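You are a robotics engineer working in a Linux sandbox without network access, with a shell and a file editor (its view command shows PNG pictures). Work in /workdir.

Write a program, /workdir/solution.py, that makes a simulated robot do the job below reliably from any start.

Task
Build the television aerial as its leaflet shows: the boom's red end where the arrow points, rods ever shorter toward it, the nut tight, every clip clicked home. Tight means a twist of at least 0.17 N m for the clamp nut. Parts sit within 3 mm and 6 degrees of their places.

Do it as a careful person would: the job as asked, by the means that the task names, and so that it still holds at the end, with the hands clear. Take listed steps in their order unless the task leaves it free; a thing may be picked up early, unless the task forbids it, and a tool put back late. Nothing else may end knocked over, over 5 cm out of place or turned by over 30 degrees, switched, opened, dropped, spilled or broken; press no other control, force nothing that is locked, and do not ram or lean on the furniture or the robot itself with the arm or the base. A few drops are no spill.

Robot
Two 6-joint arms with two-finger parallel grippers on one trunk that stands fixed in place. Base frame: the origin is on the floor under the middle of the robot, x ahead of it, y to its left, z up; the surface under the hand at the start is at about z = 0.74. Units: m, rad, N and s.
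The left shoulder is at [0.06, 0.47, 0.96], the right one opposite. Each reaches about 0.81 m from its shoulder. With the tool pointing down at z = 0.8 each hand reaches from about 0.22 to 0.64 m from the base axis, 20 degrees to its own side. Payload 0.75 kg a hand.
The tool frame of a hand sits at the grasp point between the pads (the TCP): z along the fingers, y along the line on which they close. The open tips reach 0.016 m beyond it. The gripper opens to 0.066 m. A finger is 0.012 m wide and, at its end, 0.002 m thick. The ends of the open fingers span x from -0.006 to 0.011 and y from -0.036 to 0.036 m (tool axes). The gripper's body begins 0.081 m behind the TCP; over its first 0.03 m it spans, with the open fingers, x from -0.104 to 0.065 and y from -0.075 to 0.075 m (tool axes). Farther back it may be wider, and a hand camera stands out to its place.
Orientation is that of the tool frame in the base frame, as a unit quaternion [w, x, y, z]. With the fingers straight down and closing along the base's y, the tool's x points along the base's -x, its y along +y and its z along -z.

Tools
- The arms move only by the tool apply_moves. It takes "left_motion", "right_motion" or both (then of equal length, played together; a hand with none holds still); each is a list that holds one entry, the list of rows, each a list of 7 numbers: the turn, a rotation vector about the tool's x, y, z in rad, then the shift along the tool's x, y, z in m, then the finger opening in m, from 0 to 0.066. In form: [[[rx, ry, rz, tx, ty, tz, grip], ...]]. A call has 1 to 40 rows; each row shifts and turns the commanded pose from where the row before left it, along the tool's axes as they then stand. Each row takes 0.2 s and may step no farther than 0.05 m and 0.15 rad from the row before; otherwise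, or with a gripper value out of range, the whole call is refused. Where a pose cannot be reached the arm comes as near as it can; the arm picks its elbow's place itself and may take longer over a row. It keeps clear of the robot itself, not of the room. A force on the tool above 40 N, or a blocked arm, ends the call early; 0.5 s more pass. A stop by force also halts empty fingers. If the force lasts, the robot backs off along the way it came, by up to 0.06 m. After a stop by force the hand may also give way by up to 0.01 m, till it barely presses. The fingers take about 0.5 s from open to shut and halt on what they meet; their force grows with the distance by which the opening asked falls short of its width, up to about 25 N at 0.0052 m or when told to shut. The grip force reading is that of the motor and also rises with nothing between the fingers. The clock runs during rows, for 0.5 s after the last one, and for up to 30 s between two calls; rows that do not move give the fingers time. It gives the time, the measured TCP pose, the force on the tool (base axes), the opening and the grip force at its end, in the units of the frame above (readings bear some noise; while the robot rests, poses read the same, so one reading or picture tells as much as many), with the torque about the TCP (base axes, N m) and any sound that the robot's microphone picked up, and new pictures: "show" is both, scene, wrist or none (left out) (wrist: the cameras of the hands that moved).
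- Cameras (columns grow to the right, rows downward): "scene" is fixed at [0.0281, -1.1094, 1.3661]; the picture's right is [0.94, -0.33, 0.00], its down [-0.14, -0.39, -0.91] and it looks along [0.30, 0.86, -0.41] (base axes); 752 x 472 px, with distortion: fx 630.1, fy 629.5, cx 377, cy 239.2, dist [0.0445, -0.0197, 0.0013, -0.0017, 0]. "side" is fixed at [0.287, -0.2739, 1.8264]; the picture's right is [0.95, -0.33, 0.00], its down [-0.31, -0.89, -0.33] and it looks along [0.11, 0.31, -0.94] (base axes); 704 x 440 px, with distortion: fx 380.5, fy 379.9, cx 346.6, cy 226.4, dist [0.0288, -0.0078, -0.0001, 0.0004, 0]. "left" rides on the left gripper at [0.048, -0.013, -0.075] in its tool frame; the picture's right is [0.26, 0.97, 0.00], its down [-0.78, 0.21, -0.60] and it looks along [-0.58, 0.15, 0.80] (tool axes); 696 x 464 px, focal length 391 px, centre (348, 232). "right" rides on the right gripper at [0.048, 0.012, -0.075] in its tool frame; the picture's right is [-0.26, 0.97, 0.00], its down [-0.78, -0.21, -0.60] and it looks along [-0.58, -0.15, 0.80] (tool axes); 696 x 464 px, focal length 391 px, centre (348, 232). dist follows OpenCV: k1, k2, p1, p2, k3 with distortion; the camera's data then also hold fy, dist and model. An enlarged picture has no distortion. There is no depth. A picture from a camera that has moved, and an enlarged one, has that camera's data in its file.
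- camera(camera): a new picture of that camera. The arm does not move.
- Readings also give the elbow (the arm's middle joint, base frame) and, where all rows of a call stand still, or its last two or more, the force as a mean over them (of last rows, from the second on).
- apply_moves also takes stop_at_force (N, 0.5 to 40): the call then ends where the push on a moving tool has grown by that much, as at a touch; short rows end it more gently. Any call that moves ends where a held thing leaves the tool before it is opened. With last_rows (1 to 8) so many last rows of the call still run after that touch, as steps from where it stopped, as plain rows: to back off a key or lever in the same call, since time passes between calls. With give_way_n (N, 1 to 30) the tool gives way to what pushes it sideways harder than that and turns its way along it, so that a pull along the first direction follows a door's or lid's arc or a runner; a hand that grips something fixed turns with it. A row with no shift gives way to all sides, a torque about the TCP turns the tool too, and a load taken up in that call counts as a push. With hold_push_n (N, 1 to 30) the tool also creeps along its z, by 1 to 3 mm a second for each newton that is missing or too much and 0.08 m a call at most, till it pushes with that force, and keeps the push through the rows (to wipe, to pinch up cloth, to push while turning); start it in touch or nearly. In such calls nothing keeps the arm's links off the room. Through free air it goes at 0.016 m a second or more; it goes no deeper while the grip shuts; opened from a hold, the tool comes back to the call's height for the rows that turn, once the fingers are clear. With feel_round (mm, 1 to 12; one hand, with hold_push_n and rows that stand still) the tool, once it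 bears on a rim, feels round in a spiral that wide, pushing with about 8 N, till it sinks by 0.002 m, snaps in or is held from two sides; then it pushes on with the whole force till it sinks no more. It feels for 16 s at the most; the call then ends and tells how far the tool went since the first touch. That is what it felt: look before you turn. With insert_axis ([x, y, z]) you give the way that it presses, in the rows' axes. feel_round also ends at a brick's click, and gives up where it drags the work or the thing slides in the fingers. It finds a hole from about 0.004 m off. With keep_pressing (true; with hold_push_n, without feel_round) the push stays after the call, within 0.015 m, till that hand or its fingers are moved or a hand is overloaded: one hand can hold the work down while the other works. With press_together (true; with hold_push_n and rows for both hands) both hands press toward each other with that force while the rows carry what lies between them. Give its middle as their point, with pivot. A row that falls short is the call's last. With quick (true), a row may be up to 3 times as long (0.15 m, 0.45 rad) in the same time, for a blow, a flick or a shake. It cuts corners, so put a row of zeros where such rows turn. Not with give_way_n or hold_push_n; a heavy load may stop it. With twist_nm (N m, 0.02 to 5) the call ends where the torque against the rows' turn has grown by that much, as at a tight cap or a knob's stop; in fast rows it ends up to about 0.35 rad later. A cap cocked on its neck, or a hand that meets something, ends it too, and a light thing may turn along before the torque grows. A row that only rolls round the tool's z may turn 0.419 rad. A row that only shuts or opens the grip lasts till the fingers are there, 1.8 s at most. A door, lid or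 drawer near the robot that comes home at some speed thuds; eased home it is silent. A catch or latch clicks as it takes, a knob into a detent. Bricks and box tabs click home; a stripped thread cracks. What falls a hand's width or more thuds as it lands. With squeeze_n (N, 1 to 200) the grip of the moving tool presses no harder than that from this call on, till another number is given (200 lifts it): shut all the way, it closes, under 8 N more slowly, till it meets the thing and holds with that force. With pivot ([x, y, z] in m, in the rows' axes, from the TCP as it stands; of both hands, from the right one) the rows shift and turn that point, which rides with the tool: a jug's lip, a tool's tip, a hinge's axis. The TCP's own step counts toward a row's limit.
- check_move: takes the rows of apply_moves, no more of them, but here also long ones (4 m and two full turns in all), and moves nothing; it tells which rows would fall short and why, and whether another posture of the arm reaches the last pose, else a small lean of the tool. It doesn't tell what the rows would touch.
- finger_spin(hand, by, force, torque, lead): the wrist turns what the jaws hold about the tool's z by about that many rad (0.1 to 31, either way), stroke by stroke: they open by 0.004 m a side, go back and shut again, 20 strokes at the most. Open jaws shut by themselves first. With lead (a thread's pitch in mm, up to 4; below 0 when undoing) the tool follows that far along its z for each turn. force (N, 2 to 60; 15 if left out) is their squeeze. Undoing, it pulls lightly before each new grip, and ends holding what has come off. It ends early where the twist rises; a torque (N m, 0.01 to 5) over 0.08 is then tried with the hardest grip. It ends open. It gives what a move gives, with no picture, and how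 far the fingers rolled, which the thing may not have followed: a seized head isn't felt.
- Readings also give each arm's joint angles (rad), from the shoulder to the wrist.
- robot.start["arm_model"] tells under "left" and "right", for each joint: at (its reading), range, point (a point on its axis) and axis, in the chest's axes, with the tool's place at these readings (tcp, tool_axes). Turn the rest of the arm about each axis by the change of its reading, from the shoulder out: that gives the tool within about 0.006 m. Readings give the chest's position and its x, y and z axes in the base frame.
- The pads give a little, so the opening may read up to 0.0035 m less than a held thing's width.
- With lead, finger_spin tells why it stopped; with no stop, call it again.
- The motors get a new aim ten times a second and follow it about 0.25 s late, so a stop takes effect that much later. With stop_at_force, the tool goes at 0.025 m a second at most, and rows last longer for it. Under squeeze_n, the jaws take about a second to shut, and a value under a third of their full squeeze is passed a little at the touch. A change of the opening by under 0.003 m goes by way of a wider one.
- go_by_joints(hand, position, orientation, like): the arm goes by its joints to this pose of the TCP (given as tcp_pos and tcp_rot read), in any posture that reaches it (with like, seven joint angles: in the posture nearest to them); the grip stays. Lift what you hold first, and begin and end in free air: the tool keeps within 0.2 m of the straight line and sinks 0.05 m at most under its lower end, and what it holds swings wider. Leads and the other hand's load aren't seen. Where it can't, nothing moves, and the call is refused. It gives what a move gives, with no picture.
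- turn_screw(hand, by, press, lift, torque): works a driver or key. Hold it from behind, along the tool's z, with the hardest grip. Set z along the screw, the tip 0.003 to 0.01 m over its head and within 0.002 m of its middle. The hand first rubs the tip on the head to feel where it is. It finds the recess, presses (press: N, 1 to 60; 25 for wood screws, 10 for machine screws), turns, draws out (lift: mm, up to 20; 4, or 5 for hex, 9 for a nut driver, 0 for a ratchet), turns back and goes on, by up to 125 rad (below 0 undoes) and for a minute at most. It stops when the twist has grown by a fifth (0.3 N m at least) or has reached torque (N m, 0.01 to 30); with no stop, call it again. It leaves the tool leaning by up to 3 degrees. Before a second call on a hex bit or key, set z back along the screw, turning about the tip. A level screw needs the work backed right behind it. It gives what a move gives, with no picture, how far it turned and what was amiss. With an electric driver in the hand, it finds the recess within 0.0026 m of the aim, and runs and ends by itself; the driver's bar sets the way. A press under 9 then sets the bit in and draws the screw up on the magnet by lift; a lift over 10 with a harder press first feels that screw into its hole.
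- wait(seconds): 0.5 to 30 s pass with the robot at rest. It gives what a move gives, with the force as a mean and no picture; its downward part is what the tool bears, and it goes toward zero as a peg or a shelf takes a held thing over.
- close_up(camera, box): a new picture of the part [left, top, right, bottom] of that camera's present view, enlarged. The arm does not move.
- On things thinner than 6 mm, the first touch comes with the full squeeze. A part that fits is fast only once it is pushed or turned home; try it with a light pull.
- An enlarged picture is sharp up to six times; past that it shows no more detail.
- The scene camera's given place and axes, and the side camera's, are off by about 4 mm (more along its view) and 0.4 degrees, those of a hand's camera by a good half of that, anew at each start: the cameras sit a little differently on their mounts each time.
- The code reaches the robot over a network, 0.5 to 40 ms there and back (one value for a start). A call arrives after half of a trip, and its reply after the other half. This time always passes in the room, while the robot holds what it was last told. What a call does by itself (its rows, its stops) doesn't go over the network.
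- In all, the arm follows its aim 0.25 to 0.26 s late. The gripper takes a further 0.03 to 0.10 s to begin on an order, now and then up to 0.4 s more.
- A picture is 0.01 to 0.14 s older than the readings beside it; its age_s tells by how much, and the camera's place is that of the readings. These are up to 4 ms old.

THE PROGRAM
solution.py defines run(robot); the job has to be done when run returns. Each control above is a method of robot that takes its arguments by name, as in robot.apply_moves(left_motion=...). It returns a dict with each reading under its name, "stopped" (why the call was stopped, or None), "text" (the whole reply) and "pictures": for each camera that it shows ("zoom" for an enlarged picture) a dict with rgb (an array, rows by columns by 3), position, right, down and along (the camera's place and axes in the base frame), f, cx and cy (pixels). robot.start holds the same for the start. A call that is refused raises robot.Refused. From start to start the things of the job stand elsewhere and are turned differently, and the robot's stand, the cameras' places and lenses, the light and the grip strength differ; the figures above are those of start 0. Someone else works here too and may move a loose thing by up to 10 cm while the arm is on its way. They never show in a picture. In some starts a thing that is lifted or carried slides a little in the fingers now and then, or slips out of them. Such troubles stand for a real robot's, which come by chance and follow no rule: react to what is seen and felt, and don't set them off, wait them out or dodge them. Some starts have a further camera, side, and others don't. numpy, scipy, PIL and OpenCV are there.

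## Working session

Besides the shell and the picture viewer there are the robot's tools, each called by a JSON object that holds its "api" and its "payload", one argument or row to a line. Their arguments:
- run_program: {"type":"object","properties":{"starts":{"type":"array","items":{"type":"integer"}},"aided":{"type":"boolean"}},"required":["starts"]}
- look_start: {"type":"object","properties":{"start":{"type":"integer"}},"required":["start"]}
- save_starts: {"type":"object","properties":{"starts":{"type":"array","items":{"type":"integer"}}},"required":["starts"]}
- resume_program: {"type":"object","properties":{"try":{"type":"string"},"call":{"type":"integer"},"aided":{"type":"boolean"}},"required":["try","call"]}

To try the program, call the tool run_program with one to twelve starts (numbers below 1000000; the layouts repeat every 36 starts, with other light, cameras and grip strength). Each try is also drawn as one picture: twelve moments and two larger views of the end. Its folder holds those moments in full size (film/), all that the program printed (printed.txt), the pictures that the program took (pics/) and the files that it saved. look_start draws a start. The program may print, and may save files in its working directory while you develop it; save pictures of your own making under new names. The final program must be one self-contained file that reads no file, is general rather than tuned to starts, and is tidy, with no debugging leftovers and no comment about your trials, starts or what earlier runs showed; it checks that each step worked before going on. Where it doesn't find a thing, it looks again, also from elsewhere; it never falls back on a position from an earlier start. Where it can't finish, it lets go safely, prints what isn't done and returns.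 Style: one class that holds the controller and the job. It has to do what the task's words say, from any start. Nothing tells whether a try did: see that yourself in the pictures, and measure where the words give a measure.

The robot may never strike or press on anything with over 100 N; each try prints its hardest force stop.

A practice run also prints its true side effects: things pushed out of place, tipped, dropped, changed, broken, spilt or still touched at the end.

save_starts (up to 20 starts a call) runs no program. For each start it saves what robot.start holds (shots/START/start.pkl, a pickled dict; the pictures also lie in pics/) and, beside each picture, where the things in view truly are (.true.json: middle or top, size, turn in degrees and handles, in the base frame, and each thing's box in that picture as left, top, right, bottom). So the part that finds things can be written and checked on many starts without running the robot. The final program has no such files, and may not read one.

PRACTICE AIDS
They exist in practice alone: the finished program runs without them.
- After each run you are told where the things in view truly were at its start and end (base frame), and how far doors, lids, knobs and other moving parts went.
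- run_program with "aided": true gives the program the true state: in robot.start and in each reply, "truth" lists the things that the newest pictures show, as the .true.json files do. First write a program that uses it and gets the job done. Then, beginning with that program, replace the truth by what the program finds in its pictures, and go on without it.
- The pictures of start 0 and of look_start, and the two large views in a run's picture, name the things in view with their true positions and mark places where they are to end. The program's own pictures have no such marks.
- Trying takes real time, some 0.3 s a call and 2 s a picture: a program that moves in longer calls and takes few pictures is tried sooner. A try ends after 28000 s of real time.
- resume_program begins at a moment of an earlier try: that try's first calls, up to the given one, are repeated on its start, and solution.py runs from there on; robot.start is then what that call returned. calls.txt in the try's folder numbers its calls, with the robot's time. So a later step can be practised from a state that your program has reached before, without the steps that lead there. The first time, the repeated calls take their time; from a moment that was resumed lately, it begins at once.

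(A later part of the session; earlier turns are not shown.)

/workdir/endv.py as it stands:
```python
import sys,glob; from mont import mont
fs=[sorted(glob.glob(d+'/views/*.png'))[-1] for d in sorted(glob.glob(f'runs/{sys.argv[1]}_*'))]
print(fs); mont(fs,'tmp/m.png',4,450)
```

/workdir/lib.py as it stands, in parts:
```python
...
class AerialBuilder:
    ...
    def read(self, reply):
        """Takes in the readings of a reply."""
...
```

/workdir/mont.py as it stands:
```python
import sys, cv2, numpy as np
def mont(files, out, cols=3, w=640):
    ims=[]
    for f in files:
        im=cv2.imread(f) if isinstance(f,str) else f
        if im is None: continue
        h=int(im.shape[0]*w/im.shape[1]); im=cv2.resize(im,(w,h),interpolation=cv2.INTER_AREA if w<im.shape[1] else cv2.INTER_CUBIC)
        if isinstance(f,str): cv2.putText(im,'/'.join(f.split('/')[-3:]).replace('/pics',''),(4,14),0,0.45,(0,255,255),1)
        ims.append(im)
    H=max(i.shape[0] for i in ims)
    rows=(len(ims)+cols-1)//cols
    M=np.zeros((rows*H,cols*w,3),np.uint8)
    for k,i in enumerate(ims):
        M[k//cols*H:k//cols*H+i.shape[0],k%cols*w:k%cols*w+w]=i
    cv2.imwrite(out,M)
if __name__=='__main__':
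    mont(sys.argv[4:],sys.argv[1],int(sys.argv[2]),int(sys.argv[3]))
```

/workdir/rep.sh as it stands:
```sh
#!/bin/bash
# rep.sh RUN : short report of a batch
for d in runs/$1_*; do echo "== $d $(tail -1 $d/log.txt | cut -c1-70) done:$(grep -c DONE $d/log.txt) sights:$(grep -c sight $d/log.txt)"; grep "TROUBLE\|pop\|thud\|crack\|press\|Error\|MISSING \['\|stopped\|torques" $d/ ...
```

{"api": "run_program", "payload": {
  "starts": [69,70,55,72,73,74,75,76]
}}

```text
start 69: the program ran to its end; ended at 1095 s after 581 calls; force stops 0; side effects: none; picture: runs/053_start69/film.png
truly, at the start (base frame, m): aerial foot middle [0.488, -0.029, 0.784], turned -8.0 degrees; aerial boom middle [0.32, 0.011, 0.763], turned -92.0 degrees; washer middle [0.339, -0.341, 0.757], turned -92.0 degrees; balun board middle [0.431, -0.174, 0.748], turned 29.0 degrees; clamp nut middle [0.48, -0.213, 0.748], turned -160.0 degrees; gain knob middle [0.333, -0.43, 0.756], turned -111.0 degrees; brown director middle [0.38, 0.441, 0.756], turned 6.0 degrees; red director middle [0.653, 0.322, 0.75], turned 163.0 degrees; orange director middle [0.479, 0.171, 0.75], turned 42.0 degrees; yellow director middle [0.287, 0.42, 0.75], turned -1.0 degrees; green director middle [0.618, 0.126, 0.75], turned 23.0 degrees; blue director middle [0.596, 0.351, 0.758], turned 4.0 degrees; purple director middle [0.399, 0.156, 0.75], turned 1.0 degrees; grey director middle [0.506, 0.391, 0.758], turned -19.0 degrees; folded dipole middle [0.504, -0.348, 0.758], turned -2.0 degrees; dipole cover middle [0.401, -0.276, 0.758], turned -15.0 degrees
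truly, at the end (base frame, m): aerial foot middle [0.428, -0.094, 0.784], turned 89.0 degrees; aerial boom middle [0.428, -0.092, 0.807], turned 90.0 degrees; balun board middle [0.427, -0.233, 0.827], turned 90.0 degrees; clamp nut middle [0.428, -0.094, 0.824], turned 19.0 degrees; gain knob middle [0.468, -0.095, 0.773], turned 78.0 degrees; brown director middle [0.427, -0.187, 0.817], turned -90.0 degrees; red director middle [0.428, -0.142, 0.817], turned 90.0 degrees; orange director middle [0.428, -0.053, 0.817], turned 90.0 degrees; yellow director middle [0.428, -0.02, 0.817], turned 90.0 degrees; green director middle [0.428, 0.013, 0.817], turned 90.0 degrees; blue director middle [0.428, 0.046, 0.817], turned 90.0 degrees; purple director middle [0.429, 0.079, 0.817], turned 90.0 degrees; grey director middle [0.429, 0.112, 0.817], turned -90.0 degrees; folded dipole middle [0.427, -0.233, 0.816], turned 90.0 degrees; dipole cover middle [0.427, -0.233, 0.83], turned -90.0 degrees; reflector bracket middle [0.427, -0.29, 0.842], turned 90.0 degrees
The aerial is built.
troubles 0

start 70: the program ran to its end; ended at 1173 s after 636 calls; force stops 0; side effects: none; picture: runs/053_start70/film.png
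truly, at the start (base frame, m): aerial foot middle [0.51, -0.047, 0.784], turned 6.0 degrees; aerial boom middle [0.349, 0.023, 0.763], turned -92.0 degrees; washer middle [0.335, -0.328, 0.757], turned -90.0 degrees; balun board middle [0.509, -0.294, 0.756], turned 88.0 degrees; clamp nut middle [0.383, -0.287, 0.756], turned -86.0 degrees; gain knob middle [0.411, -0.41, 0.756], turned -115.0 degrees; brown director middle [0.519, 0.356, 0.758], turned 1.0 degrees; red director middle [0.671, 0.275, 0.75], turned 98.0 degrees; orange director middle [0.509, 0.155, 0.75], turned -79.0 degrees; yellow director middle [0.273, 0.445, 0.746], turned 179.0 degrees; green director middle [0.36, 0.266, 0.758], turned -90.0 degrees; blue director middle [0.617, 0.415, 0.754], turned -36.0 degrees; purple director middle [0.359, 0.352, 0.758], turned 1.0 degrees; grey director middle [0.462, 0.219, 0.75], turned 110.0 degrees; folded dipole middle [0.475, -0.422, 0.756], turned -170.0 degrees; dipole cover middle [0.56, -0.162, 0.75], turned 152.0 degrees
truly, at the end (base frame, m): aerial foot middle [0.443, -0.113, 0.784], turned 84.0 degrees; aerial boom middle [0.444, -0.11, 0.807], turned 84.0 degrees; balun board middle [0.43, -0.25, 0.827], turned 84.0 degrees; clamp nut middle [0.443, -0.113, 0.824], turned -66.0 degrees; gain knob middle [0.483, -0.118, 0.773], turned 128.0 degrees; brown director middle [0.434, -0.204, 0.817], turned 84.0 degrees; red director middle [0.439, -0.16, 0.817], turned 84.0 degrees; orange director middle [0.448, -0.071, 0.817], turned -96.0 degrees; yellow director middle [0.451, -0.038, 0.817], turned -96.0 degrees; green director middle [0.455, -0.005, 0.817], turned 85.0 degrees; blue director middle [0.458, 0.027, 0.817], turned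 84.0 degrees; purple director middle [0.462, 0.06, 0.817], turned -96.0 degrees; grey director middle [0.465, 0.093, 0.817], turned 84.0 degrees; folded dipole middle [0.429, -0.25, 0.816], turned 84.0 degrees; dipole cover middle [0.429, -0.25, 0.83], turned -96.0 degrees; reflector bracket middle [0.423, -0.307, 0.842], turned 84.0 degrees
Trouble: the foot is not where it was
The aerial is built.
troubles 1

start 55: the program ran to its end; ended at 1211 s after 659 calls; force stops 0; side effects: none; picture: runs/053_start55/film.png
truly, at the start (base frame, m): aerial foot middle [0.571, 0.076, 0.784], turned 30.0 degrees; aerial boom middle [0.314, -0.004, 0.763], turned -86.0 degrees; washer middle [0.343, -0.336, 0.757], turned -91.0 degrees; balun board middle [0.403, -0.117, 0.748], turned 50.0 degrees; clamp nut middle [0.413, -0.356, 0.756], turned 126.0 degrees; gain knob middle [0.611, -0.232, 0.748], turned 90.0 degrees; brown director middle [0.52, 0.348, 0.758], turned 0.0 degrees; red director middle [0.388, 0.446, 0.756], turned 13.0 degrees; orange director middle [0.699, 0.412, 0.75], turned 67.0 degrees; yellow director middle [0.31, 0.37, 0.758], turned -163.0 degrees; green director middle [0.48, 0.348, 0.758], turned 0.0 degrees; blue director middle [0.56, 0.348, 0.758], turned 0.0 degrees; purple director middle [0.4, 0.208, 0.75], turned -46.0 degrees; grey director middle [0.44, 0.348, 0.758], turned 0.0 degrees; folded dipole middle [0.508, -0.337, 0.758], turned -1.0 degrees; dipole cover middle [0.38, -0.409, 0.758], turned -90.0 degrees
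truly, at the end (base frame, m): aerial foot middle [0.412, -0.075, 0.784], turned 92.0 degrees; aerial boom middle [0.412, -0.073, 0.807], turned 94.0 degrees; balun board middle [0.422, -0.212, 0.827], turned 94.0 degrees; clamp nut middle [0.412, -0.075, 0.824], turned -103.0 degrees; gain knob middle [0.452, -0.074, 0.773], turned 32.0 degrees; brown director middle [0.418, -0.167, 0.817], turned -86.0 degrees; red director middle [0.415, -0.122, 0.817], turned 94.0 degrees; orange director middle [0.41, -0.034, 0.817], turned -86.0 degrees; yellow director middle [0.407, -0.001, 0.817], turned 94.0 degrees; green director middle [0.405, 0.032, 0.817], turned 94.0 degrees; blue director middle [0.403, 0.065, 0.817], turned 94.0 degrees; purple director middle [0.401, 0.098, 0.817], turned 94.0 degrees; grey director middle [0.399, 0.131, 0.817], turned -86.0 degrees; folded dipole middle [0.421, -0.213, 0.816], turned 94.0 degrees; dipole cover middle [0.421, -0.213, 0.83], turned -87.0 degrees; reflector bracket middle [0.425, -0.27, 0.842], turned 94.0 degrees
Trouble: the yellow director is not where it was
Trouble: the foot is not where it was
The aerial is built.
troubles 2

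start 72: the program ran to its end; ended at 1064 s after 573 calls; force stops 0; side effects: none; picture: runs/053_start72/film.png
truly, at the start (base frame, m): aerial foot middle [0.565, 0.042, 0.784], turned 86.0 degrees; aerial boom middle [0.315, 0.055, 0.763], turned -88.0 degrees; washer middle [0.335, -0.278, 0.757], turned -90.0 degrees; balun board middle [0.313, -0.242, 0.756], turned -56.0 degrees; clamp nut middle [0.491, -0.288, 0.756], turned 9.0 degrees; gain knob middle [0.298, -0.356, 0.756], turned 52.0 degrees; brown director middle [0.512, 0.383, 0.758], turned 14.0 degrees; red director middle [0.377, 0.239, 0.75], turned 0.0 degrees; orange director middle [0.712, 0.349, 0.75], turned 117.0 degrees; yellow director middle [0.336, 0.475, 0.758], turned 174.0 degrees; green director middle [0.454, 0.423, 0.758], turned 10.0 degrees; blue director middle [0.676, 0.458, 0.75], turned 78.0 degrees; purple director middle [0.378, 0.398, 0.758], turned 0.0 degrees; grey director middle [0.585, 0.237, 0.75], turned -8.0 degrees; folded dipole middle [0.581, -0.12, 0.75], turned 85.0 degrees; dipole cover middle [0.368, -0.367, 0.758], turned -60.0 degrees
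truly, at the end (base frame, m): aerial foot middle [0.421, -0.069, 0.784], turned 85.0 degrees; aerial boom middle [0.421, -0.066, 0.807], turned 85.0 degrees; balun board middle [0.41, -0.206, 0.827], turned -95.0 degrees; clamp nut middle [0.421, -0.069, 0.824], turned 165.0 degrees; gain knob middle [0.461, -0.072, 0.773], turned 157.0 degrees; brown director middle [0.413, -0.16, 0.817], turned 85.0 degrees; red director middle [0.417, -0.116, 0.817], turned -94.0 degrees; orange director middle [0.424, -0.027, 0.817], turned -94.0 degrees; yellow director middle [0.427, 0.006, 0.817], turned -94.0 degrees; green director middle [0.429, 0.039, 0.817], turned -94.0 degrees; blue director middle [0.432, 0.072, 0.817], turned 85.0 degrees; purple director middle [0.434, 0.105, 0.817], turned -95.0 degrees; grey director middle [0.437, 0.138, 0.817], turned 86.0 degrees; folded dipole middle [0.41, -0.206, 0.816], turned 85.0 degrees; dipole cover middle [0.41, -0.206, 0.83], turned -95.0 degrees; reflector bracket middle [0.405, -0.263, 0.842], turned 86.0 degrees
The aerial is built.
troubles 0

start 73: the program ran to its end; ended at 1079 s after 571 calls; force stops 0; side effects: none; picture: runs/053_start73/film.png
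truly, at the start (base frame, m): aerial foot middle [0.458, 0.05, 0.784], turned -158.0 degrees; aerial boom middle [0.269, 0.067, 0.763], turned -91.0 degrees; washer middle [0.285, -0.278, 0.757], turned -90.0 degrees; balun board middle [0.384, -0.179, 0.754], turned -161.0 degrees; clamp nut middle [0.534, -0.146, 0.748], turned 114.0 degrees; gain knob middle [0.335, -0.178, 0.752], turned -166.0 degrees; brown director middle [0.664, 0.417, 0.75], turned -150.0 degrees; red director middle [0.449, 0.204, 0.75], turned -90.0 degrees; orange director middle [0.456, 0.29, 0.75], turned -111.0 degrees; yellow director middle [0.377, 0.238, 0.75], turned 90.0 degrees; green director middle [0.413, 0.411, 0.758], turned -73.0 degrees; blue director middle [0.289, 0.484, 0.754], turned 100.0 degrees; purple director middle [0.32, 0.471, 0.758], turned 9.0 degrees; grey director middle [0.43, 0.495, 0.75], turned -86.0 degrees; folded dipole middle [0.45, -0.278, 0.758], turned 0.0 degrees; dipole cover middle [0.455, -0.1, 0.75], turned 46.0 degrees
truly, at the end (base frame, m): aerial foot middle [0.385, -0.054, 0.784], turned 86.0 degrees; aerial boom middle [0.386, -0.051, 0.807], turned 86.0 degrees; balun board middle [0.375, -0.191, 0.827], turned -94.0 degrees; clamp nut middle [0.385, -0.054, 0.824], turned 116.0 degrees; gain knob middle [0.425, -0.057, 0.773], turned 121.0 degrees; brown director middle [0.378, -0.146, 0.817], turned 86.0 degrees; red director middle [0.382, -0.101, 0.817], turned -94.0 degrees; orange director middle [0.389, -0.012, 0.817], turned 86.0 degrees; yellow director middle [0.391, 0.021, 0.817], turned -94.0 degrees; green director middle [0.394, 0.054, 0.817], turned 85.0 degrees; blue director middle [0.396, 0.087, 0.817],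 turned 85.0 degrees; purple director middle [0.399, 0.12, 0.817], turned -95.0 degrees; grey director middle [0.401, 0.152, 0.817], turned 86.0 degrees; folded dipole middle [0.375, -0.192, 0.816], turned 86.0 degrees; dipole cover middle [0.375, -0.192, 0.83], turned -95.0 degrees; reflector bracket middle [0.37, -0.248, 0.842], turned 86.0 degrees
The aerial is built.
troubles 0

start 74: the program ran to its end; ended at 1247 s after 748 calls; force stops 0; side effects: none; picture: runs/053_start74/film.png
truly, at the start (base frame, m): aerial foot middle [0.505, 0.04, 0.784], turned -90.0 degrees; aerial boom middle [0.31, -0.094, 0.763], turned -95.0 degrees; washer middle [0.335, -0.328, 0.757], turned -90.0 degrees; balun board middle [0.373, -0.448, 0.748], turned 138.0 degrees; clamp nut middle [0.37, -0.182, 0.748], turned 10.0 degrees; gain knob middle [0.495, -0.442, 0.748], turned 120.0 degrees; brown director middle [0.475, 0.217, 0.75], turned 84.0 degrees; red director middle [0.363, 0.382, 0.758], turned 167.0 degrees; orange director middle [0.6, 0.348, 0.758], turned 0.0 degrees; yellow director middle [0.32, 0.348, 0.758], turned 0.0 degrees; green director middle [0.601, 0.189, 0.75], turned -9.0 degrees; blue director middle [0.657, 0.236, 0.75], turned 165.0 degrees; purple director middle [0.41, 0.11, 0.75], turned 166.0 degrees; grey director middle [0.282, 0.258, 0.75], turned -3.0 degrees; folded dipole middle [0.485, -0.188, 0.75], turned -160.0 degrees; dipole cover middle [0.315, -0.397, 0.758], turned 11.0 degrees
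truly, at the end (base frame, m): aerial foot middle [0.42, -0.088, 0.784], turned 89.0 degrees; aerial boom middle [0.421, -0.085, 0.807], turned 88.0 degrees; balun board middle [0.417, -0.226, 0.827], turned 89.0 degrees; clamp nut middle [0.42, -0.088, 0.824], turned 148.0 degrees; gain knob middle [0.46, -0.089, 0.773], turned 8.0 degrees; brown director middle [0.418, -0.18, 0.817], turned 89.0 degrees; red director middle [0.419, -0.135, 0.817], turned 88.0 degrees; orange director middle [0.422, -0.046, 0.817], turned 88.0 degrees; yellow director middle [0.422, -0.013, 0.817], turned -92.0 degrees; green director middle [0.423, 0.02, 0.817], turned 89.0 degrees; blue director middle [0.424, 0.053, 0.817], turned 88.0 degrees; purple director middle [0.425, 0.086, 0.817], turned 88.0 degrees; grey director middle [0.426, 0.119, 0.817], turned 88.0 degrees; folded dipole middle [0.417, -0.226, 0.816], turned 89.0 degrees; dipole cover middle [0.417, -0.226, 0.83], turned -92.0 degrees; reflector bracket middle [0.415, -0.283, 0.842], turned 89.0 degrees
Trouble: the foot is not where it was
The aerial is built.
troubles 1

start 75: the program ran to its end; ended at 1070 s after 577 calls; force stops 0; side effects: none; picture: runs/053_start75/film.png
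truly, at the start (base frame, m): aerial foot middle [0.487, -0.081, 0.784], turned -86.0 degrees; aerial boom middle [0.378, -0.038, 0.752], turned 90.0 degrees; balun board middle [0.481, -0.265, 0.748], turned 34.0 degrees; clamp nut middle [0.563, -0.297, 0.748], turned -33.0 degrees; gain knob middle [0.401, -0.474, 0.756], turned 10.0 degrees; brown director middle [0.468, 0.259, 0.758], turned -2.0 degrees; red director middle [0.348, 0.264, 0.758], turned -2.0 degrees; orange director middle [0.556, 0.12, 0.75], turned -4.0 degrees; yellow director middle [0.268, 0.267, 0.758], turned -2.0 degrees; green director middle [0.554, 0.324, 0.758], turned 93.0 degrees; blue director middle [0.623, 0.012, 0.75], turned 161.0 degrees; purple director middle [0.308, 0.265, 0.758], turned -2.0 degrees; grey director middle [0.464, 0.083, 0.75], turned 24.0 degrees; folded dipole middle [0.45, -0.428, 0.758], turned 0.0 degrees; dipole cover middle [0.372, -0.544, 0.755], turned 53.0 degrees; reflector bracket middle [0.54, -0.209, 0.775], turned -170.0 degrees
truly, at the end (base frame, m): aerial foot middle [0.412, -0.092, 0.784], turned 85.0 degrees; aerial boom middle [0.412, -0.09, 0.807], turned 85.0 degrees; balun board middle [0.398, -0.229, 0.827], turned -95.0 degrees; clamp nut middle [0.412, -0.092, 0.824], turned 38.0 degrees; gain knob middle [0.451, -0.096, 0.773], turned -144.0 degrees; brown director middle [0.403, -0.184, 0.817], turned 85.0 degrees; red director middle [0.407, -0.139, 0.817], turned -95.0 degrees; orange director middle [0.415, -0.051, 0.817], turned 85.0 degrees; yellow director middle [0.418, -0.018, 0.817], turned 85.0 degrees; green director middle [0.422, 0.015, 0.817], turned 85.0 degrees; blue director middle [0.425, 0.048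, 0.817], turned -95.0 degrees; purple director middle [0.428, 0.081, 0.817], turned -95.0 degrees; grey director middle [0.431, 0.113, 0.817], turned 85.0 degrees; folded dipole middle [0.398, -0.23, 0.816], turned 85.0 degrees; dipole cover middle [0.398, -0.23, 0.83], turned 85.0 degrees; reflector bracket middle [0.393, -0.287, 0.842], turned 85.0 degrees
The aerial is built.
troubles 0

start 76: the program ran to its end; ended at 1117 s after 647 calls; force stops 0; side effects: none; picture: runs/053_start76/film.png
truly, at the start (base frame, m): aerial foot middle [0.538, -0.069, 0.784], turned 177.0 degrees; aerial boom middle [0.345, -0.098, 0.763], turned -99.0 degrees; washer middle [0.335, -0.428, 0.757], turned -90.0 degrees; balun board middle [0.43, -0.36, 0.756], turned 65.0 degrees; clamp nut middle [0.58, -0.163, 0.748], turned 6.0 degrees; gain knob middle [0.63, -0.311, 0.748], turned -94.0 degrees; brown director middle [0.518, 0.24, 0.758], turned 176.0 degrees; red director middle [0.4, 0.248, 0.758], turned 0.0 degrees; orange director middle [0.704, 0.209, 0.75], turned -121.0 degrees; yellow director middle [0.466, 0.084, 0.75], turned -164.0 degrees; green director middle [0.698, 0.33, 0.75], turned 95.0 degrees; blue director middle [0.576, 0.238, 0.758], turned 9.0 degrees; purple director middle [0.307, 0.242, 0.758], turned -175.0 degrees; grey director middle [0.368, 0.202, 0.758], turned 172.0 degrees; folded dipole middle [0.5, -0.428, 0.758], turned 0.0 degrees; dipole cover middle [0.412, -0.527, 0.756], turned -71.0 degrees
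truly, at the end (base frame, m): aerial foot middle [0.448, -0.121, 0.784], turned 85.0 degrees; aerial boom middle [0.449, -0.118, 0.807], turned 85.0 degrees; balun board middle [0.437, -0.258, 0.827], turned -95.0 degrees; clamp nut middle [0.448, -0.121, 0.824], turned 1.0 degrees; gain knob middle [0.488, -0.124, 0.773], turned -97.0 degrees; brown director middle [0.44, -0.212, 0.817], turned -95.0 degrees; red director middle [0.444, -0.168, 0.817], turned 85.0 degrees; orange director middle [0.452, -0.079, 0.817], turned 85.0 degrees; yellow director middle [0.455, -0.046, 0.817], turned 85.0 degrees; green director middle [0.458, -0.013, 0.817], turned -95.0 degrees; blue director middle [0.461, 0.02, 0.817], turned 85.0 degrees; purple director middle [0.464, 0.053, 0.817], turned 85.0 degrees; grey director middle [0.467, 0.085, 0.817], turned 85.0 degrees; folded dipole middle [0.436, -0.258, 0.816], turned 85.0 degrees; dipole cover middle [0.436, -0.258, 0.83], turned -95.0 degrees; reflector bracket middle [0.432, -0.315, 0.842], turned 85.0 degrees
The aerial is built.
troubles 0
```

```bash
cd /workdir; export OMP_NUM_THREADS=1; ./rep.sh 053 8 | cut -c1-130; python3 endv.py 053; for s in 55 70 74; do echo "== $s"; grep -B7 -A4 "TROUBLE" runs/053_start$s/log.txt | grep -v "SAVED\|settle" | cut -c1-130; done
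```

```text
== runs/053_start55 [1210.5 c660] SAVED end real 1765 cpu 104 MB 501 done:18 sights:109
[527.6 c245] torques [15.  20.  26.1 24.  26.1 29.1 30.1 31.2 29.1 29.1 38.2 33.1 33.2 33.1 38.  36.  32.  43.9] 0.366
[736.1 c356] TROUBLE the yellow director is not where it was
[1079.2 c590] TROUBLE the foot is not where it was
== runs/053_start69 [1095.3 c582] SAVED end real 1539 cpu 83 MB 517 done:18 sights:80
[506.9 c229] torques [ 2.   4.  20.  21.  29.1 27.  29.  35.  33.  32.  36.  34.  36.  35.  35.1 35.1 39.1] 0.361
== runs/053_start70 [1173.0 c637] SAVED end real 1648 cpu 88 MB 519 done:18 sights:91
[123.1 c42] TROUBLE the foot is not where it was
[542.0 c253] torques [ 6.  16.9 23.9 27.  32.  33.1 29.1 31.  36.1 40.  40.  38. ] 0.37
== runs/053_start72 [1063.6 c574] SAVED end real 1601 cpu 72 MB 500 done:18 sights:88
[497.6 c223] torques [24.  24.1 25.9 22.9 30.  26.8 29.9 34.  34.1 35.1 37.2 35.  35.1 39.1] 0.363
== runs/053_start73 [1078.7 c572] SAVED end real 1555 cpu 81 MB 512 done:18 sights:75
[490.0 c219] torques [ 7.   3.   3.9  8.  21.9 28.9 30.8 31.9 35.8 35.9 38.7 41.9] 0.369
== runs/053_start74 [1246.9 c749] SAVED end real 1799 cpu 85 MB 506 done:18 sights:106
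[214.3 c88] TROUBLE the foot is not where it was
[647.0 c329] torques [ 1.3 10.2 13.3 16.1 22.3 23.3 21.4 25.4 28.3 25.4 23.4 24.4 24.4 21.5 36.5 25.5 23.5 28.6 30.7 30.5 27.4 22.
[712.8 c390] torques [-0.8 16.8 15.8  2.2  7.8  4.8  3.2  4.2 -2.7  4.4 17.3 24.3 28.5 34.3 32.4 34.4 27.4 38.6 28.4 34.7 38.7 22.
== runs/053_start75 [1070.0 c578] SAVED end real 1544 cpu 73 MB 511 done:18 sights:81
[547.0 c253] torques [23.5 27.5 24.5 30.3 23.6 31.  26.6 31.8 31.6 23.2 20.7 12.1 25.8 13.2 20.6 12.   8.2  7.1 11.7  1.1 15.7 -2.
== runs/053_start76 [1117.2 c648] SAVED end real 1647 cpu 74 MB 492 done:18 sights:88
[501.1 c264] torques [ 9.9 14.8 15.8 21.9 15.  12.  15.9 17.8 10.1 17.9 14.9 14.  11.  12.8 15.9 15.9 14.  15.8  9.9 13.1  5.1 11.
[557.3 c302] torques [28.  31.8 19.1 24.1 26.  29.  26.9 22.9 21.9  5.4 15.  16.   9.  10.   4.8 24.9 13.5 33.9 32.9 33.1 35.  34.
['runs/053_start55/views/268.png', 'runs/053_start69/views/227.png', 'runs/053_start70/views/254.png', 'runs/053_start72/views/225.png', 'runs/053_start73/views/222.png', 'runs/053_start74/views/258.png', 'runs/053_start75/views/222.png', 'runs/053_start76/views/235.png']
== 55
[725.7 c353]  f169 check orange director v [132] 0.68 of 152 [-0.2  0.2 -0.3 10.6 13.   4. ]
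[725.7 c353] DONE orange director
[725.7 c353] seat yellow director left 2.15 [ 26.1   0.5 -96.5]
[734.7 c355]  f170 track yellow director v [133] 0.62 of 143 [-0.  -0.1  0.  -1.   0.8 -0.8]
[736.1 c356]  f171 track yellow director v [133, 134] 0.00 of 195 [ 0.1  0.1  0.1  0.3 -0.3  0.4]
[736.1 c356]  f172 track yellow director v [134] 0.01 of 177 [-6.3 -1.7 -0.   1.6 -5.5 16.5]
[736.1 c356] TROUBLE the yellow director is not where it was
[748.6 c361]  f173 find yellow director v [135, 139] 0.52 of 124 [0.]
[748.6 c361] seat yellow director left 2.15 [ 26.1   0.5 -96.5]
[758.5 c362]  f174 track yellow director v [140] 0.60 of 137 [-0.5  0.2 -0.2  0.8  0.2  1. ]
--
[1076.3 c586] sight bracket [ -0.5  -1.1  -0.6  11.9  -4.4 -11.3]
[1077.8 c588]  f345 hold bracket v [238] 0.63 of 649 [-0.  -0.  -0.   0.1 -0.6 -0.5]
[1077.8 c588]  f346 track foot v [238] 0.46 of 73 [  5.1   0.6   0.1  -2.4   8.5 -19.9]
[1077.8 c588] sight bracket [-0.   1.  -3.6  0.6 -4.3 10.8]
[1079.2 c590]  f347 hold bracket v [239] 0.64 of 651 [-0.   0.  -0.   0.  -1.1 -0. ]
[1079.2 c590]  f348 track foot v [239] 0.24 of 120 [ 0.4 -0.2  0.8  0.3 -6.7  4.4]
[1079.2 c590]  f349 track foot v [239] 0.24 of 120 [ 0.4 -0.2  0.8  0.3 -6.7  4.4]
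[1079.2 c590] TROUBLE the foot is not where it was
[1081.0 c591]    way out [-10.  -17.3   0. ]
[1093.9 c598]  f350 track bracket v [240] 0.77 of 351 [ 2.2  0.2  0.4  2.5  5.7 19.1]
[1107.2 c603]  f351 find foot v [244, 245] 0.59 of 1599 [0.]
== 70
[107.6 c34]  f29 hold balun v [35] 0.45 of 320 [  0.    0.3   0.3 -10.9   6.8  16.9]
[113.2 c36]  f30 hold balun v [36] 0.41 of 320 [-0.1  0.  -0.   4.1  3.2 -3.1]
[119.1 c41]  f31 track balun v [37] 0.47 of 231 [ 0.6  0.3  2.6  1.5 -0.5 -0.6]
[119.1 c41] shift foot right 2.64 [ 450.  -130.   736.3] 90
[123.1 c42]  f32 track foot v [38] 0.06 of 539 [  2.3  -5.2   1.6  -4.5  -1.3 -45.9]
[123.1 c42]  f33 track foot v [38] 0.07 of 546 [  1.7  -5.8   1.6 -83.9  28.  -34.3]
[123.1 c42] TROUBLE the foot is not where it was
[136.3 c47]  f34 find foot v [42, 43] 0.56 of 182 [0.]
[136.3 c47] shift cover right 1.47 [ 514.  -303.1  744.3] 178
[145.5 c48]  f35 track cover v [44] 0.87 of 142 [ 0.7 -0.4 -0.3 -0.3 -0.   0.4]
== 74
[189.6 c80] gripped foot 24 24 20.8
[189.6 c80]    off [-0.5  0.2  0.4 -1.4 -7.5  1.2]
[207.7 c83] slid [ 2.4  6.3 -7.5  7.4 -7.8 59.1]
[209.6 c84] slid [  1.9   5.1  -6.5  17.5   4.7 -15.6]
[214.3 c88]  f44 track foot v [50] 0.21 of 530 [  -0.5    4.8   -1.9   -0.8    4.8 -237.5]
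[214.3 c88]  f45 track foot v [50] 0.22 of 533 [  -1.4    5.2   -1.8    4.1   17.1 -240.8]
[214.3 c88] TROUBLE the foot is not where it was
[228.8 c93]  f46 find foot v [54, 55] 0.66 of 436 [0.]
[228.8 c93] shift foot left 5 [430.  -80.  736.2] 90
[235.9 c94]  f47 track foot v [56] 0.67 of 654 [ 0.1  1.4 -0.7 -3.6 -5.4  0.9]
```

View /workdir/tmp/m.png

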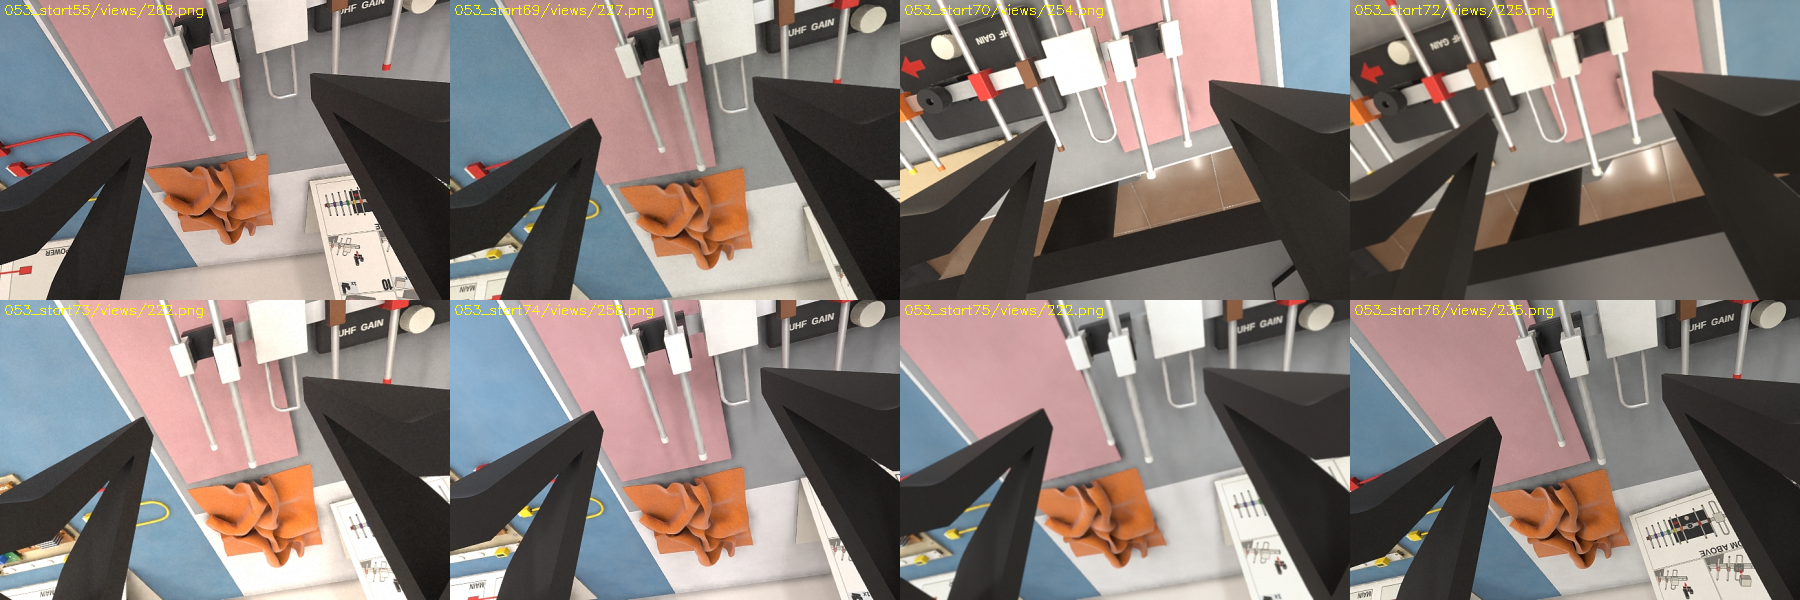

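```bash
cd /workdir && for s in 74 75 76; do echo "== $s"; grep -A1 "torques" runs/053_start$s/log.txt | grep -v "^--" | cut -c1-330; grep "stroke\|gripped nut" runs/053_start$s/log.txt | cut -c1-60 | tr '\n' ';'; echo; done; echo; for d in runs/05[0-3]_*; do echo -n "${d:5} $(grep -m1 'gripped knob' $d/log.txt | awk '{print $NF}') n=$(grep -c torques $d/log.txt) "; python3 - "$d" <<'EOF'
import re,sys
L=open(sys.argv[1]+'/log.txt').read()
print([(len(m[0].split()),m[1]) for m in re.findall(r'torques \[([^\]]*)\] ([\d.]+)',L)])
EOF
done
```

```text
== 74
[647.0 c329] torques [ 1.3 10.2 13.3 16.1 22.3 23.3 21.4 25.4 28.3 25.4 23.4 24.4 24.4 21.5 36.5 25.5 23.5 28.6 30.7 30.5 27.4 22.5 25.5 29.5 -2.7 14.3 22.6 29.3 14.6 13.1  4.5 21.4 16.5 11.6 24.6 16.5 17.4  0.1 24.8 33.8 20.4 16.7 22.5
 30.6 29.5 33.4] 0.29
[712.8 c390] torques [-0.8 16.8 15.8  2.2  7.8  4.8  3.2  4.2 -2.7  4.4 17.3 24.3 28.5 34.3 32.4 34.4 27.4 38.6 28.4 34.7 38.7 22.5 29.8 25.9 28.9 30.8 27.7 23.7 27.  20.8 28.8 22.9 22.9  3.6  9.8 24.8 26.7 28.   8.9  7.5 16.6  1.7  9.8
 11.6 15.5 16.3] 0.336
[156.4 c62] gripped nut 19.7 22 21.2;[372.2 c187] gripped nut 19.7 22 21.5;[414.9 c208] stroke 5.39 -0.00996 False 21.1;[440.7 c217] stroke 5.39 0.0499 False 20.6;[469.3 c228] stroke 5.39 0.0818 False 19.4;[497.8 c239] stroke 5.39 0.0203 False 19.4;[523.4 c248] stroke 5.39 0.0124 False 19.7;[550.3 c258] stroke 5.39 0.091 False 19.4;[575.7 c267] stroke 5.38 0.139 False 19.7;[592.6 c275] stroke 0.264 -0.0407 True 20.4;[659.9 c337] stroke 0.398 -0.171 True 19.7;
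== 75
[547.0 c253] torques [23.5 27.5 24.5 30.3 23.6 31.  26.6 31.8 31.6 23.2 20.7 12.1 25.8 13.2 20.6 12.   8.2  7.1 11.7  1.1 15.7 -2.   5.1 24.  23.2 33.  36.1 37.2 33.2 34.2 38.2 36.1 33.1 40.8] 0.365
[551.6 c257]  f108 track foot v [90] 0.59 of 595 [ 0.4  0.8 -1.1  2.9 -2.5 -3.5]
[285.2 c136] gripped nut 19.6 22 22.9;[331.4 c156] stroke 5.39 0.076 False 21;[359.2 c165] stroke 5.39 0.0465 False 21;[385.5 c173] stroke 5.39 0.00703 False 19.6;[412.8 c182] stroke 5.39 0.0107 False 19.6;[439.6 c191] stroke 5.39 0.0463 False 19.6;[466.3 c200] stroke 5.39 0.0697 False 19.6;[496.0 c210] stroke 5.38 0.213 True 19.6;
== 76
[501.1 c264] torques [ 9.9 14.8 15.8 21.9 15.  12.  15.9 17.8 10.1 17.9 14.9 14.  11.  12.8 15.9 15.9 14.  15.8  9.9 13.1  5.1 11.8  4.1 16.   6.1 12.   8.1  9.2  7.1  7.1 15.9 14.9 11.9 11.2 10.9 11.1 11.9 12.9 10.  11.9 12.8 12.9 13.8
 16.8 12.9 13.9] 0.165
[557.3 c302] torques [28.  31.8 19.1 24.1 26.  29.  26.9 22.9 21.9  5.4 15.  16.   9.  10.   4.8 24.9 13.5 33.9 32.9 33.1 35.  34.1 37.  42.9] 0.364
[561.8 c306]  f128 track foot v [98] 0.69 of 772 [ 0.6  0.   0.3 -1.  -4.9 -1. ]
[128.0 c45] gripped nut 20.8 22 26;[268.0 c141] gripped nut 20.8 22 26.5;[313.9 c165] stroke 5.39 0.0399 False 19.4;[339.9 c174] stroke 5.38 0.0973 False 19.4;[368.4 c185] stroke 5.39 0.0884 False 19.4;[394.8 c194] stroke 5.39 0.138 False 19.4;[420.6 c203] stroke 5.39 0.032 False 19.4;[444.6 c211] stroke 5.39 0.169 True 19.4;[520.5 c271] stroke 3.65 -0.217 True 19.4;

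050_start20 32.8 n=1 [(13, '0.366')]
050_start21 32.8 n=1 [(27, '0.376')]
050_start22 30.2 n=1 [(21, '0.362')]
050_start23 32.6 n=1 [(25, '0.364')]
050_start24 33 n=0 []
050_start25 33 n=1 [(5, '0.402')]
050_start26 33.1 n=1 [(22, '0.366')]
050_start27 20.7 n=0 []
051_start28 23 n=1 [(22, '0.378')]
051_start29 33.3 n=1 [(19, '0.366')]
051_start30 33.1 n=1 [(30, '0.397')]
051_start31 22 n=1 [(46, '0.343')]
051_start32 31 n=1 [(17, '0.36')]
051_start56 33.3 n=1 [(30, '0.367')]
051_start60 22.5 n=1 [(18, '0.362')]
051_start63 21 n=1 [(46, '0.319')]
052_start33 32.4 n=1 [(12, '0.376')]
052_start34 28.9 n=1 [(17, '0.369')]
052_start35 33.2 n=1 [(13, '0.366')]
052_start42 24.3 n=1 [(20, '0.375')]
052_start44 33.3 n=1 [(15, '0.373')]
052_start46 33.1 n=1 [(8, '0.361')]
052_start52 32.8 n=1 [(23, '0.365')]
052_start54 31.7 n=1 [(27, '0.376')]
053_start55 22 n=1 [(18, '0.366')]
053_start69 33 n=1 [(17, '0.361')]
053_start70 28.5 n=1 [(12, '0.37')]
053_start72 26.1 n=1 [(14, '0.363')]
053_start73 26.3 n=1 [(12, '0.369')]
053_start74 20.7 n=2 [(46, '0.29'), (46, '0.336')]
053_start75 22.9 n=1 [(34, '0.365')]
053_start76 26.2 n=2 [(46, '0.165'), (24, '0.364')]
```

```bash
cd /workdir && export OMP_NUM_THREADS=1 && python3 off.py 053_start55 f170 f171 f174 f346 f348 f350 && awk '{t=substr($1,2)+0; if(t>=1030&&t<=1150) print}' runs/053_start55/log.txt | grep -v "SAVED\|settle\|   off\| hold " | cut -c1-130
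```

```text
[1030.9 c536]  f298 track foot v [214, 215] 0.43 of 144 [-0.1 -1.   0.5  5.7  0.3 10.8]
[1030.9 c536] sight bracket [ 0.4  0.8  7.2  4.8 -3.9 -7.8]
[1032.7 c538]  f300 track foot v [216] 0.48 of 141 [-1.2 -0.3  0.4  6.  -0.  19.1]
[1032.7 c538] sight bracket [  1.2   2.4   6.8   0.8 -11.6 -23.9]
[1035.4 c541]  f302 track foot v [215, 217] 0.46 of 150 [ -0.    1.5  -0.4  -9.8   1.2 -11.4]
[1035.4 c541] sight bracket [ -2.1  -2.7  15.9  -3.  -12.8  10.7]
[1036.7 c543]  f304 track foot v [217, 218] 0.48 of 177 [  0.4   0.7  -0.2   2.6  -0.3 -14.8]
[1036.7 c543] sight bracket [-0.1 -3.6 15.5 -4.6  0.1 17.1]
[1038.0 c545]  f306 track foot v [218, 219] 0.43 of 143 [ 0.4 -0.6 -0.3 -3.5 -1.3  2.5]
[1038.0 c545] sight bracket [-0.2  0.4 11.1  2.7 -3.3 -2.4]
[1040.2 c547]  f308 track foot v [219, 220] 0.46 of 128 [-1.3  0.1  0.2  6.1 -1.2 -1.1]
[1040.2 c547] sight bracket [-0.2 -3.4  8.4 -2.5  2.8  0.9]
[1042.8 c550]  f310 track foot v [220, 221] 0.47 of 143 [ 1.6  0.7 -0.  -3.9  0.5 -6.2]
[1042.8 c550] sight bracket [-1.3  1.  16.6 -1.2 -2.1  6.7]
[1044.1 c552]  f312 track foot v [221, 222] 0.49 of 131 [-0.6 -0.4 -0.1 -1.   3.1  7.4]
[1044.1 c552] sight bracket [-1.   1.5 13.1  1.5  1.3 -1.3]
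[1045.5 c554]  f314 track foot v [222, 223] 0.42 of 140 [ 0.2 -0.4  0.  -2.7 -3.3  0. ]
[1045.5 c554] sight bracket [ 0.4  1.  10.6  5.4  2.5  5. ]
[1047.8 c556]  f316 track foot v [223, 224] 0.42 of 121 [-0.6 -0.6 -0.1  5.5  4.7 13.3]
[1047.8 c556] sight bracket [  0.5   1.2   7.9  -8.3   1.1 -10.3]
[1049.5 c558]  f318 track foot v [225] 0.48 of 125 [-0.9 -2.4  0.8 -2.5 -3.8 17.2]
[1049.5 c558] sight bracket [  2.2   2.8   5.6  -2.6  -9.9 -30.1]
[1052.2 c561]  f320 track foot v [224, 226] 0.25 of 130 [ 0.6 -0.3  1.9 -0.9  0.3 -5.8]
[1052.2 c561]  f321 track foot v [226] 0.47 of 130 [-3.8  2.7 -0.4 -4.7 46.3 12.5]
[1052.2 c561] sight bracket [ -3.5   2.4  17.2 -45.4   3.6  -8.6]
[1053.9 c563]  f323 track foot v [226, 227] 0.33 of 185 [ -0.2   0.2   0.1   6.2 -43.2  -5. ]
[1053.9 c563]  f324 track foot v [227] 0.49 of 126 [-3.5 -0.8 -0.3 -6.7 33.5 21.3]
[1053.9 c563] sight bracket [ -0.1   3.9  14.3 -37.5  -1.4 -25.2]
[1055.3 c565]  f326 track foot v [227, 228] 0.47 of 125 [-0.3 -0.2 -0.1  2.2  5.7  5.4]
[1055.3 c565] sight bracket [ 0.3  1.6 12.1 -4.7  3.1 -2.8]
[1057.6 c567]  f328 track foot v [228, 229] 0.48 of 119 [-0.9 -0.3  0.6  5.9  1.8 13.9]
[1057.6 c567] sight bracket [  0.7   1.2   8.1 -10.5   1.6 -12. ]
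[1060.5 c570]  f330 track foot v [229, 230] 0.43 of 153 [-2.  -0.7  0.8 -6.9 22.2  4.5]
[1060.5 c570] sight bracket [ -0.2  -0.6  17.  -24.5  -7.9  -3.5]
[1063.2 c572]  f332 track foot v [230, 231] 0.51 of 131 [ -0.2   1.   -0.1   2.2   6.1 -10.7]
[1063.2 c572] sight bracket [ -1.9  -3.6   3.1 -12.2  -1.2   7.4]
[1066.1 c575]  f334 track foot v [231, 232] 0.48 of 142 [-0.2 -0.  -0.3 -0.7 -1.7 -0.3]
[1066.1 c575] sight bracket [-1.  -1.3 18.8  1.1  0.3 -3.9]
[1067.2 c577]  f336 track foot v [232, 233] 0.46 of 132 [-0.9 -0.2  0.1 -1.6 11.2 11.6]
[1067.2 c577] sight bracket [ -0.8   1.6  14.9 -11.4  -1.3 -15.5]
[1068.5 c579]  f338 track foot v [233, 234] 0.45 of 117 [-0.2 -0.2 -0.2 -1.2  1.3  6.2]
[1068.5 c579] sight bracket [ 0.7  1.5 11.4 -3.  -1.  -0.7]
[1070.8 c581]  f340 track foot v [234, 235] 0.48 of 119 [-0.5 -0.2 -0.1  2.5 11.   4.5]
[1070.8 c581] sight bracket [  0.8   1.5   8.2 -14.6  -4.6  -2.4]
[1073.7 c584]  f342 track foot v [235, 236] 0.46 of 146 [-2.6 -0.6  0.4 -3.6  9.7 16.2]
[1073.7 c584] sight bracket [ -0.1   1.4  15.6  -2.4 -16.3 -19. ]
[1076.3 c586]  f344 track foot v [236, 237] 0.45 of 102 [ -0.9  -0.7  -0.    0.9 -11.5   9.3]
[1076.3 c586] sight bracket [ -0.5  -1.1  -0.6  11.9  -4.4 -11.3]
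[1077.8 c588]  f346 track foot v [238] 0.46 of 73 [  5.1   0.6   0.1  -2.4   8.5 -19.9]
[1077.8 c588] sight bracket [-0.   1.  -3.6  0.6 -4.3 10.8]
[1079.2 c590]  f348 track foot v [239] 0.24 of 120 [ 0.4 -0.2  0.8  0.3 -6.7  4.4]
[1079.2 c590]  f349 track foot v [239] 0.24 of 120 [ 0.4 -0.2  0.8  0.3 -6.7  4.4]
[1079.2 c590] TROUBLE the foot is not where it was
[1081.0 c591]    way out [-10.  -17.3   0. ]
[1093.9 c598]  f350 track bracket v [240] 0.77 of 351 [ 2.2  0.2  0.4  2.5  5.7 19.1]
[1107.2 c603]  f351 find foot v [244, 245] 0.59 of 1599 [0.]
[1107.2 c603] seat bracket right 4.34 [  1.  -13.1 -99.1]
[1126.3 c604]  f352 track bracket v [246] 0.78 of 332 [ 0.1  0.2  0.9  0.1 -2.2  0.6]
[1127.7 c605]  f353 track bracket v [246, 247] 0.72 of 531 [ 0.2  0.   0.2 -2.6 -3.  -2. ]
[1134.0 c609] gripped bracket 22.3 23 22.4
[1134.0 c609]    way out [-15.3 -12.9   0. ]
[1141.0 c612]    slid bracket 0.515 0.651
[1141.0 c612]  f356 track foot v [249] 0.50 of 286 [-1.3 -1.1  0.3  1.4  3.4  2.6]
[1141.0 c612] sight bracket [-0.2  0.7 27.8  1.7 13.9 -0.7]
[1142.2 c614]  f358 track foot v [249, 250] 0.50 of 226 [ 0.3  0.4  0.2  0.3 -1.3 -0.8]
[1142.2 c614] sight bracket [-0.   1.3 15.9  4.1  6.8  0.1]
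[1145.0 c615]    ROBOT ['heard: snap']
[1149.8 c619]  f359 track foot v [251] 0.67 of 1421 [ 0.1 -0.4  0.3 -0.6 -0.8 -1.9]
[1149.8 c619]  f360 check bracket v [251] 0.77 of 342 [ 0.1 -0.  -0.  -0.5 -2.9  1.6]
[1149.8 c619] DONE bracket
[1149.8 c619] seat low reflector right 2.21 [   0.1    0.  -100. ]
```

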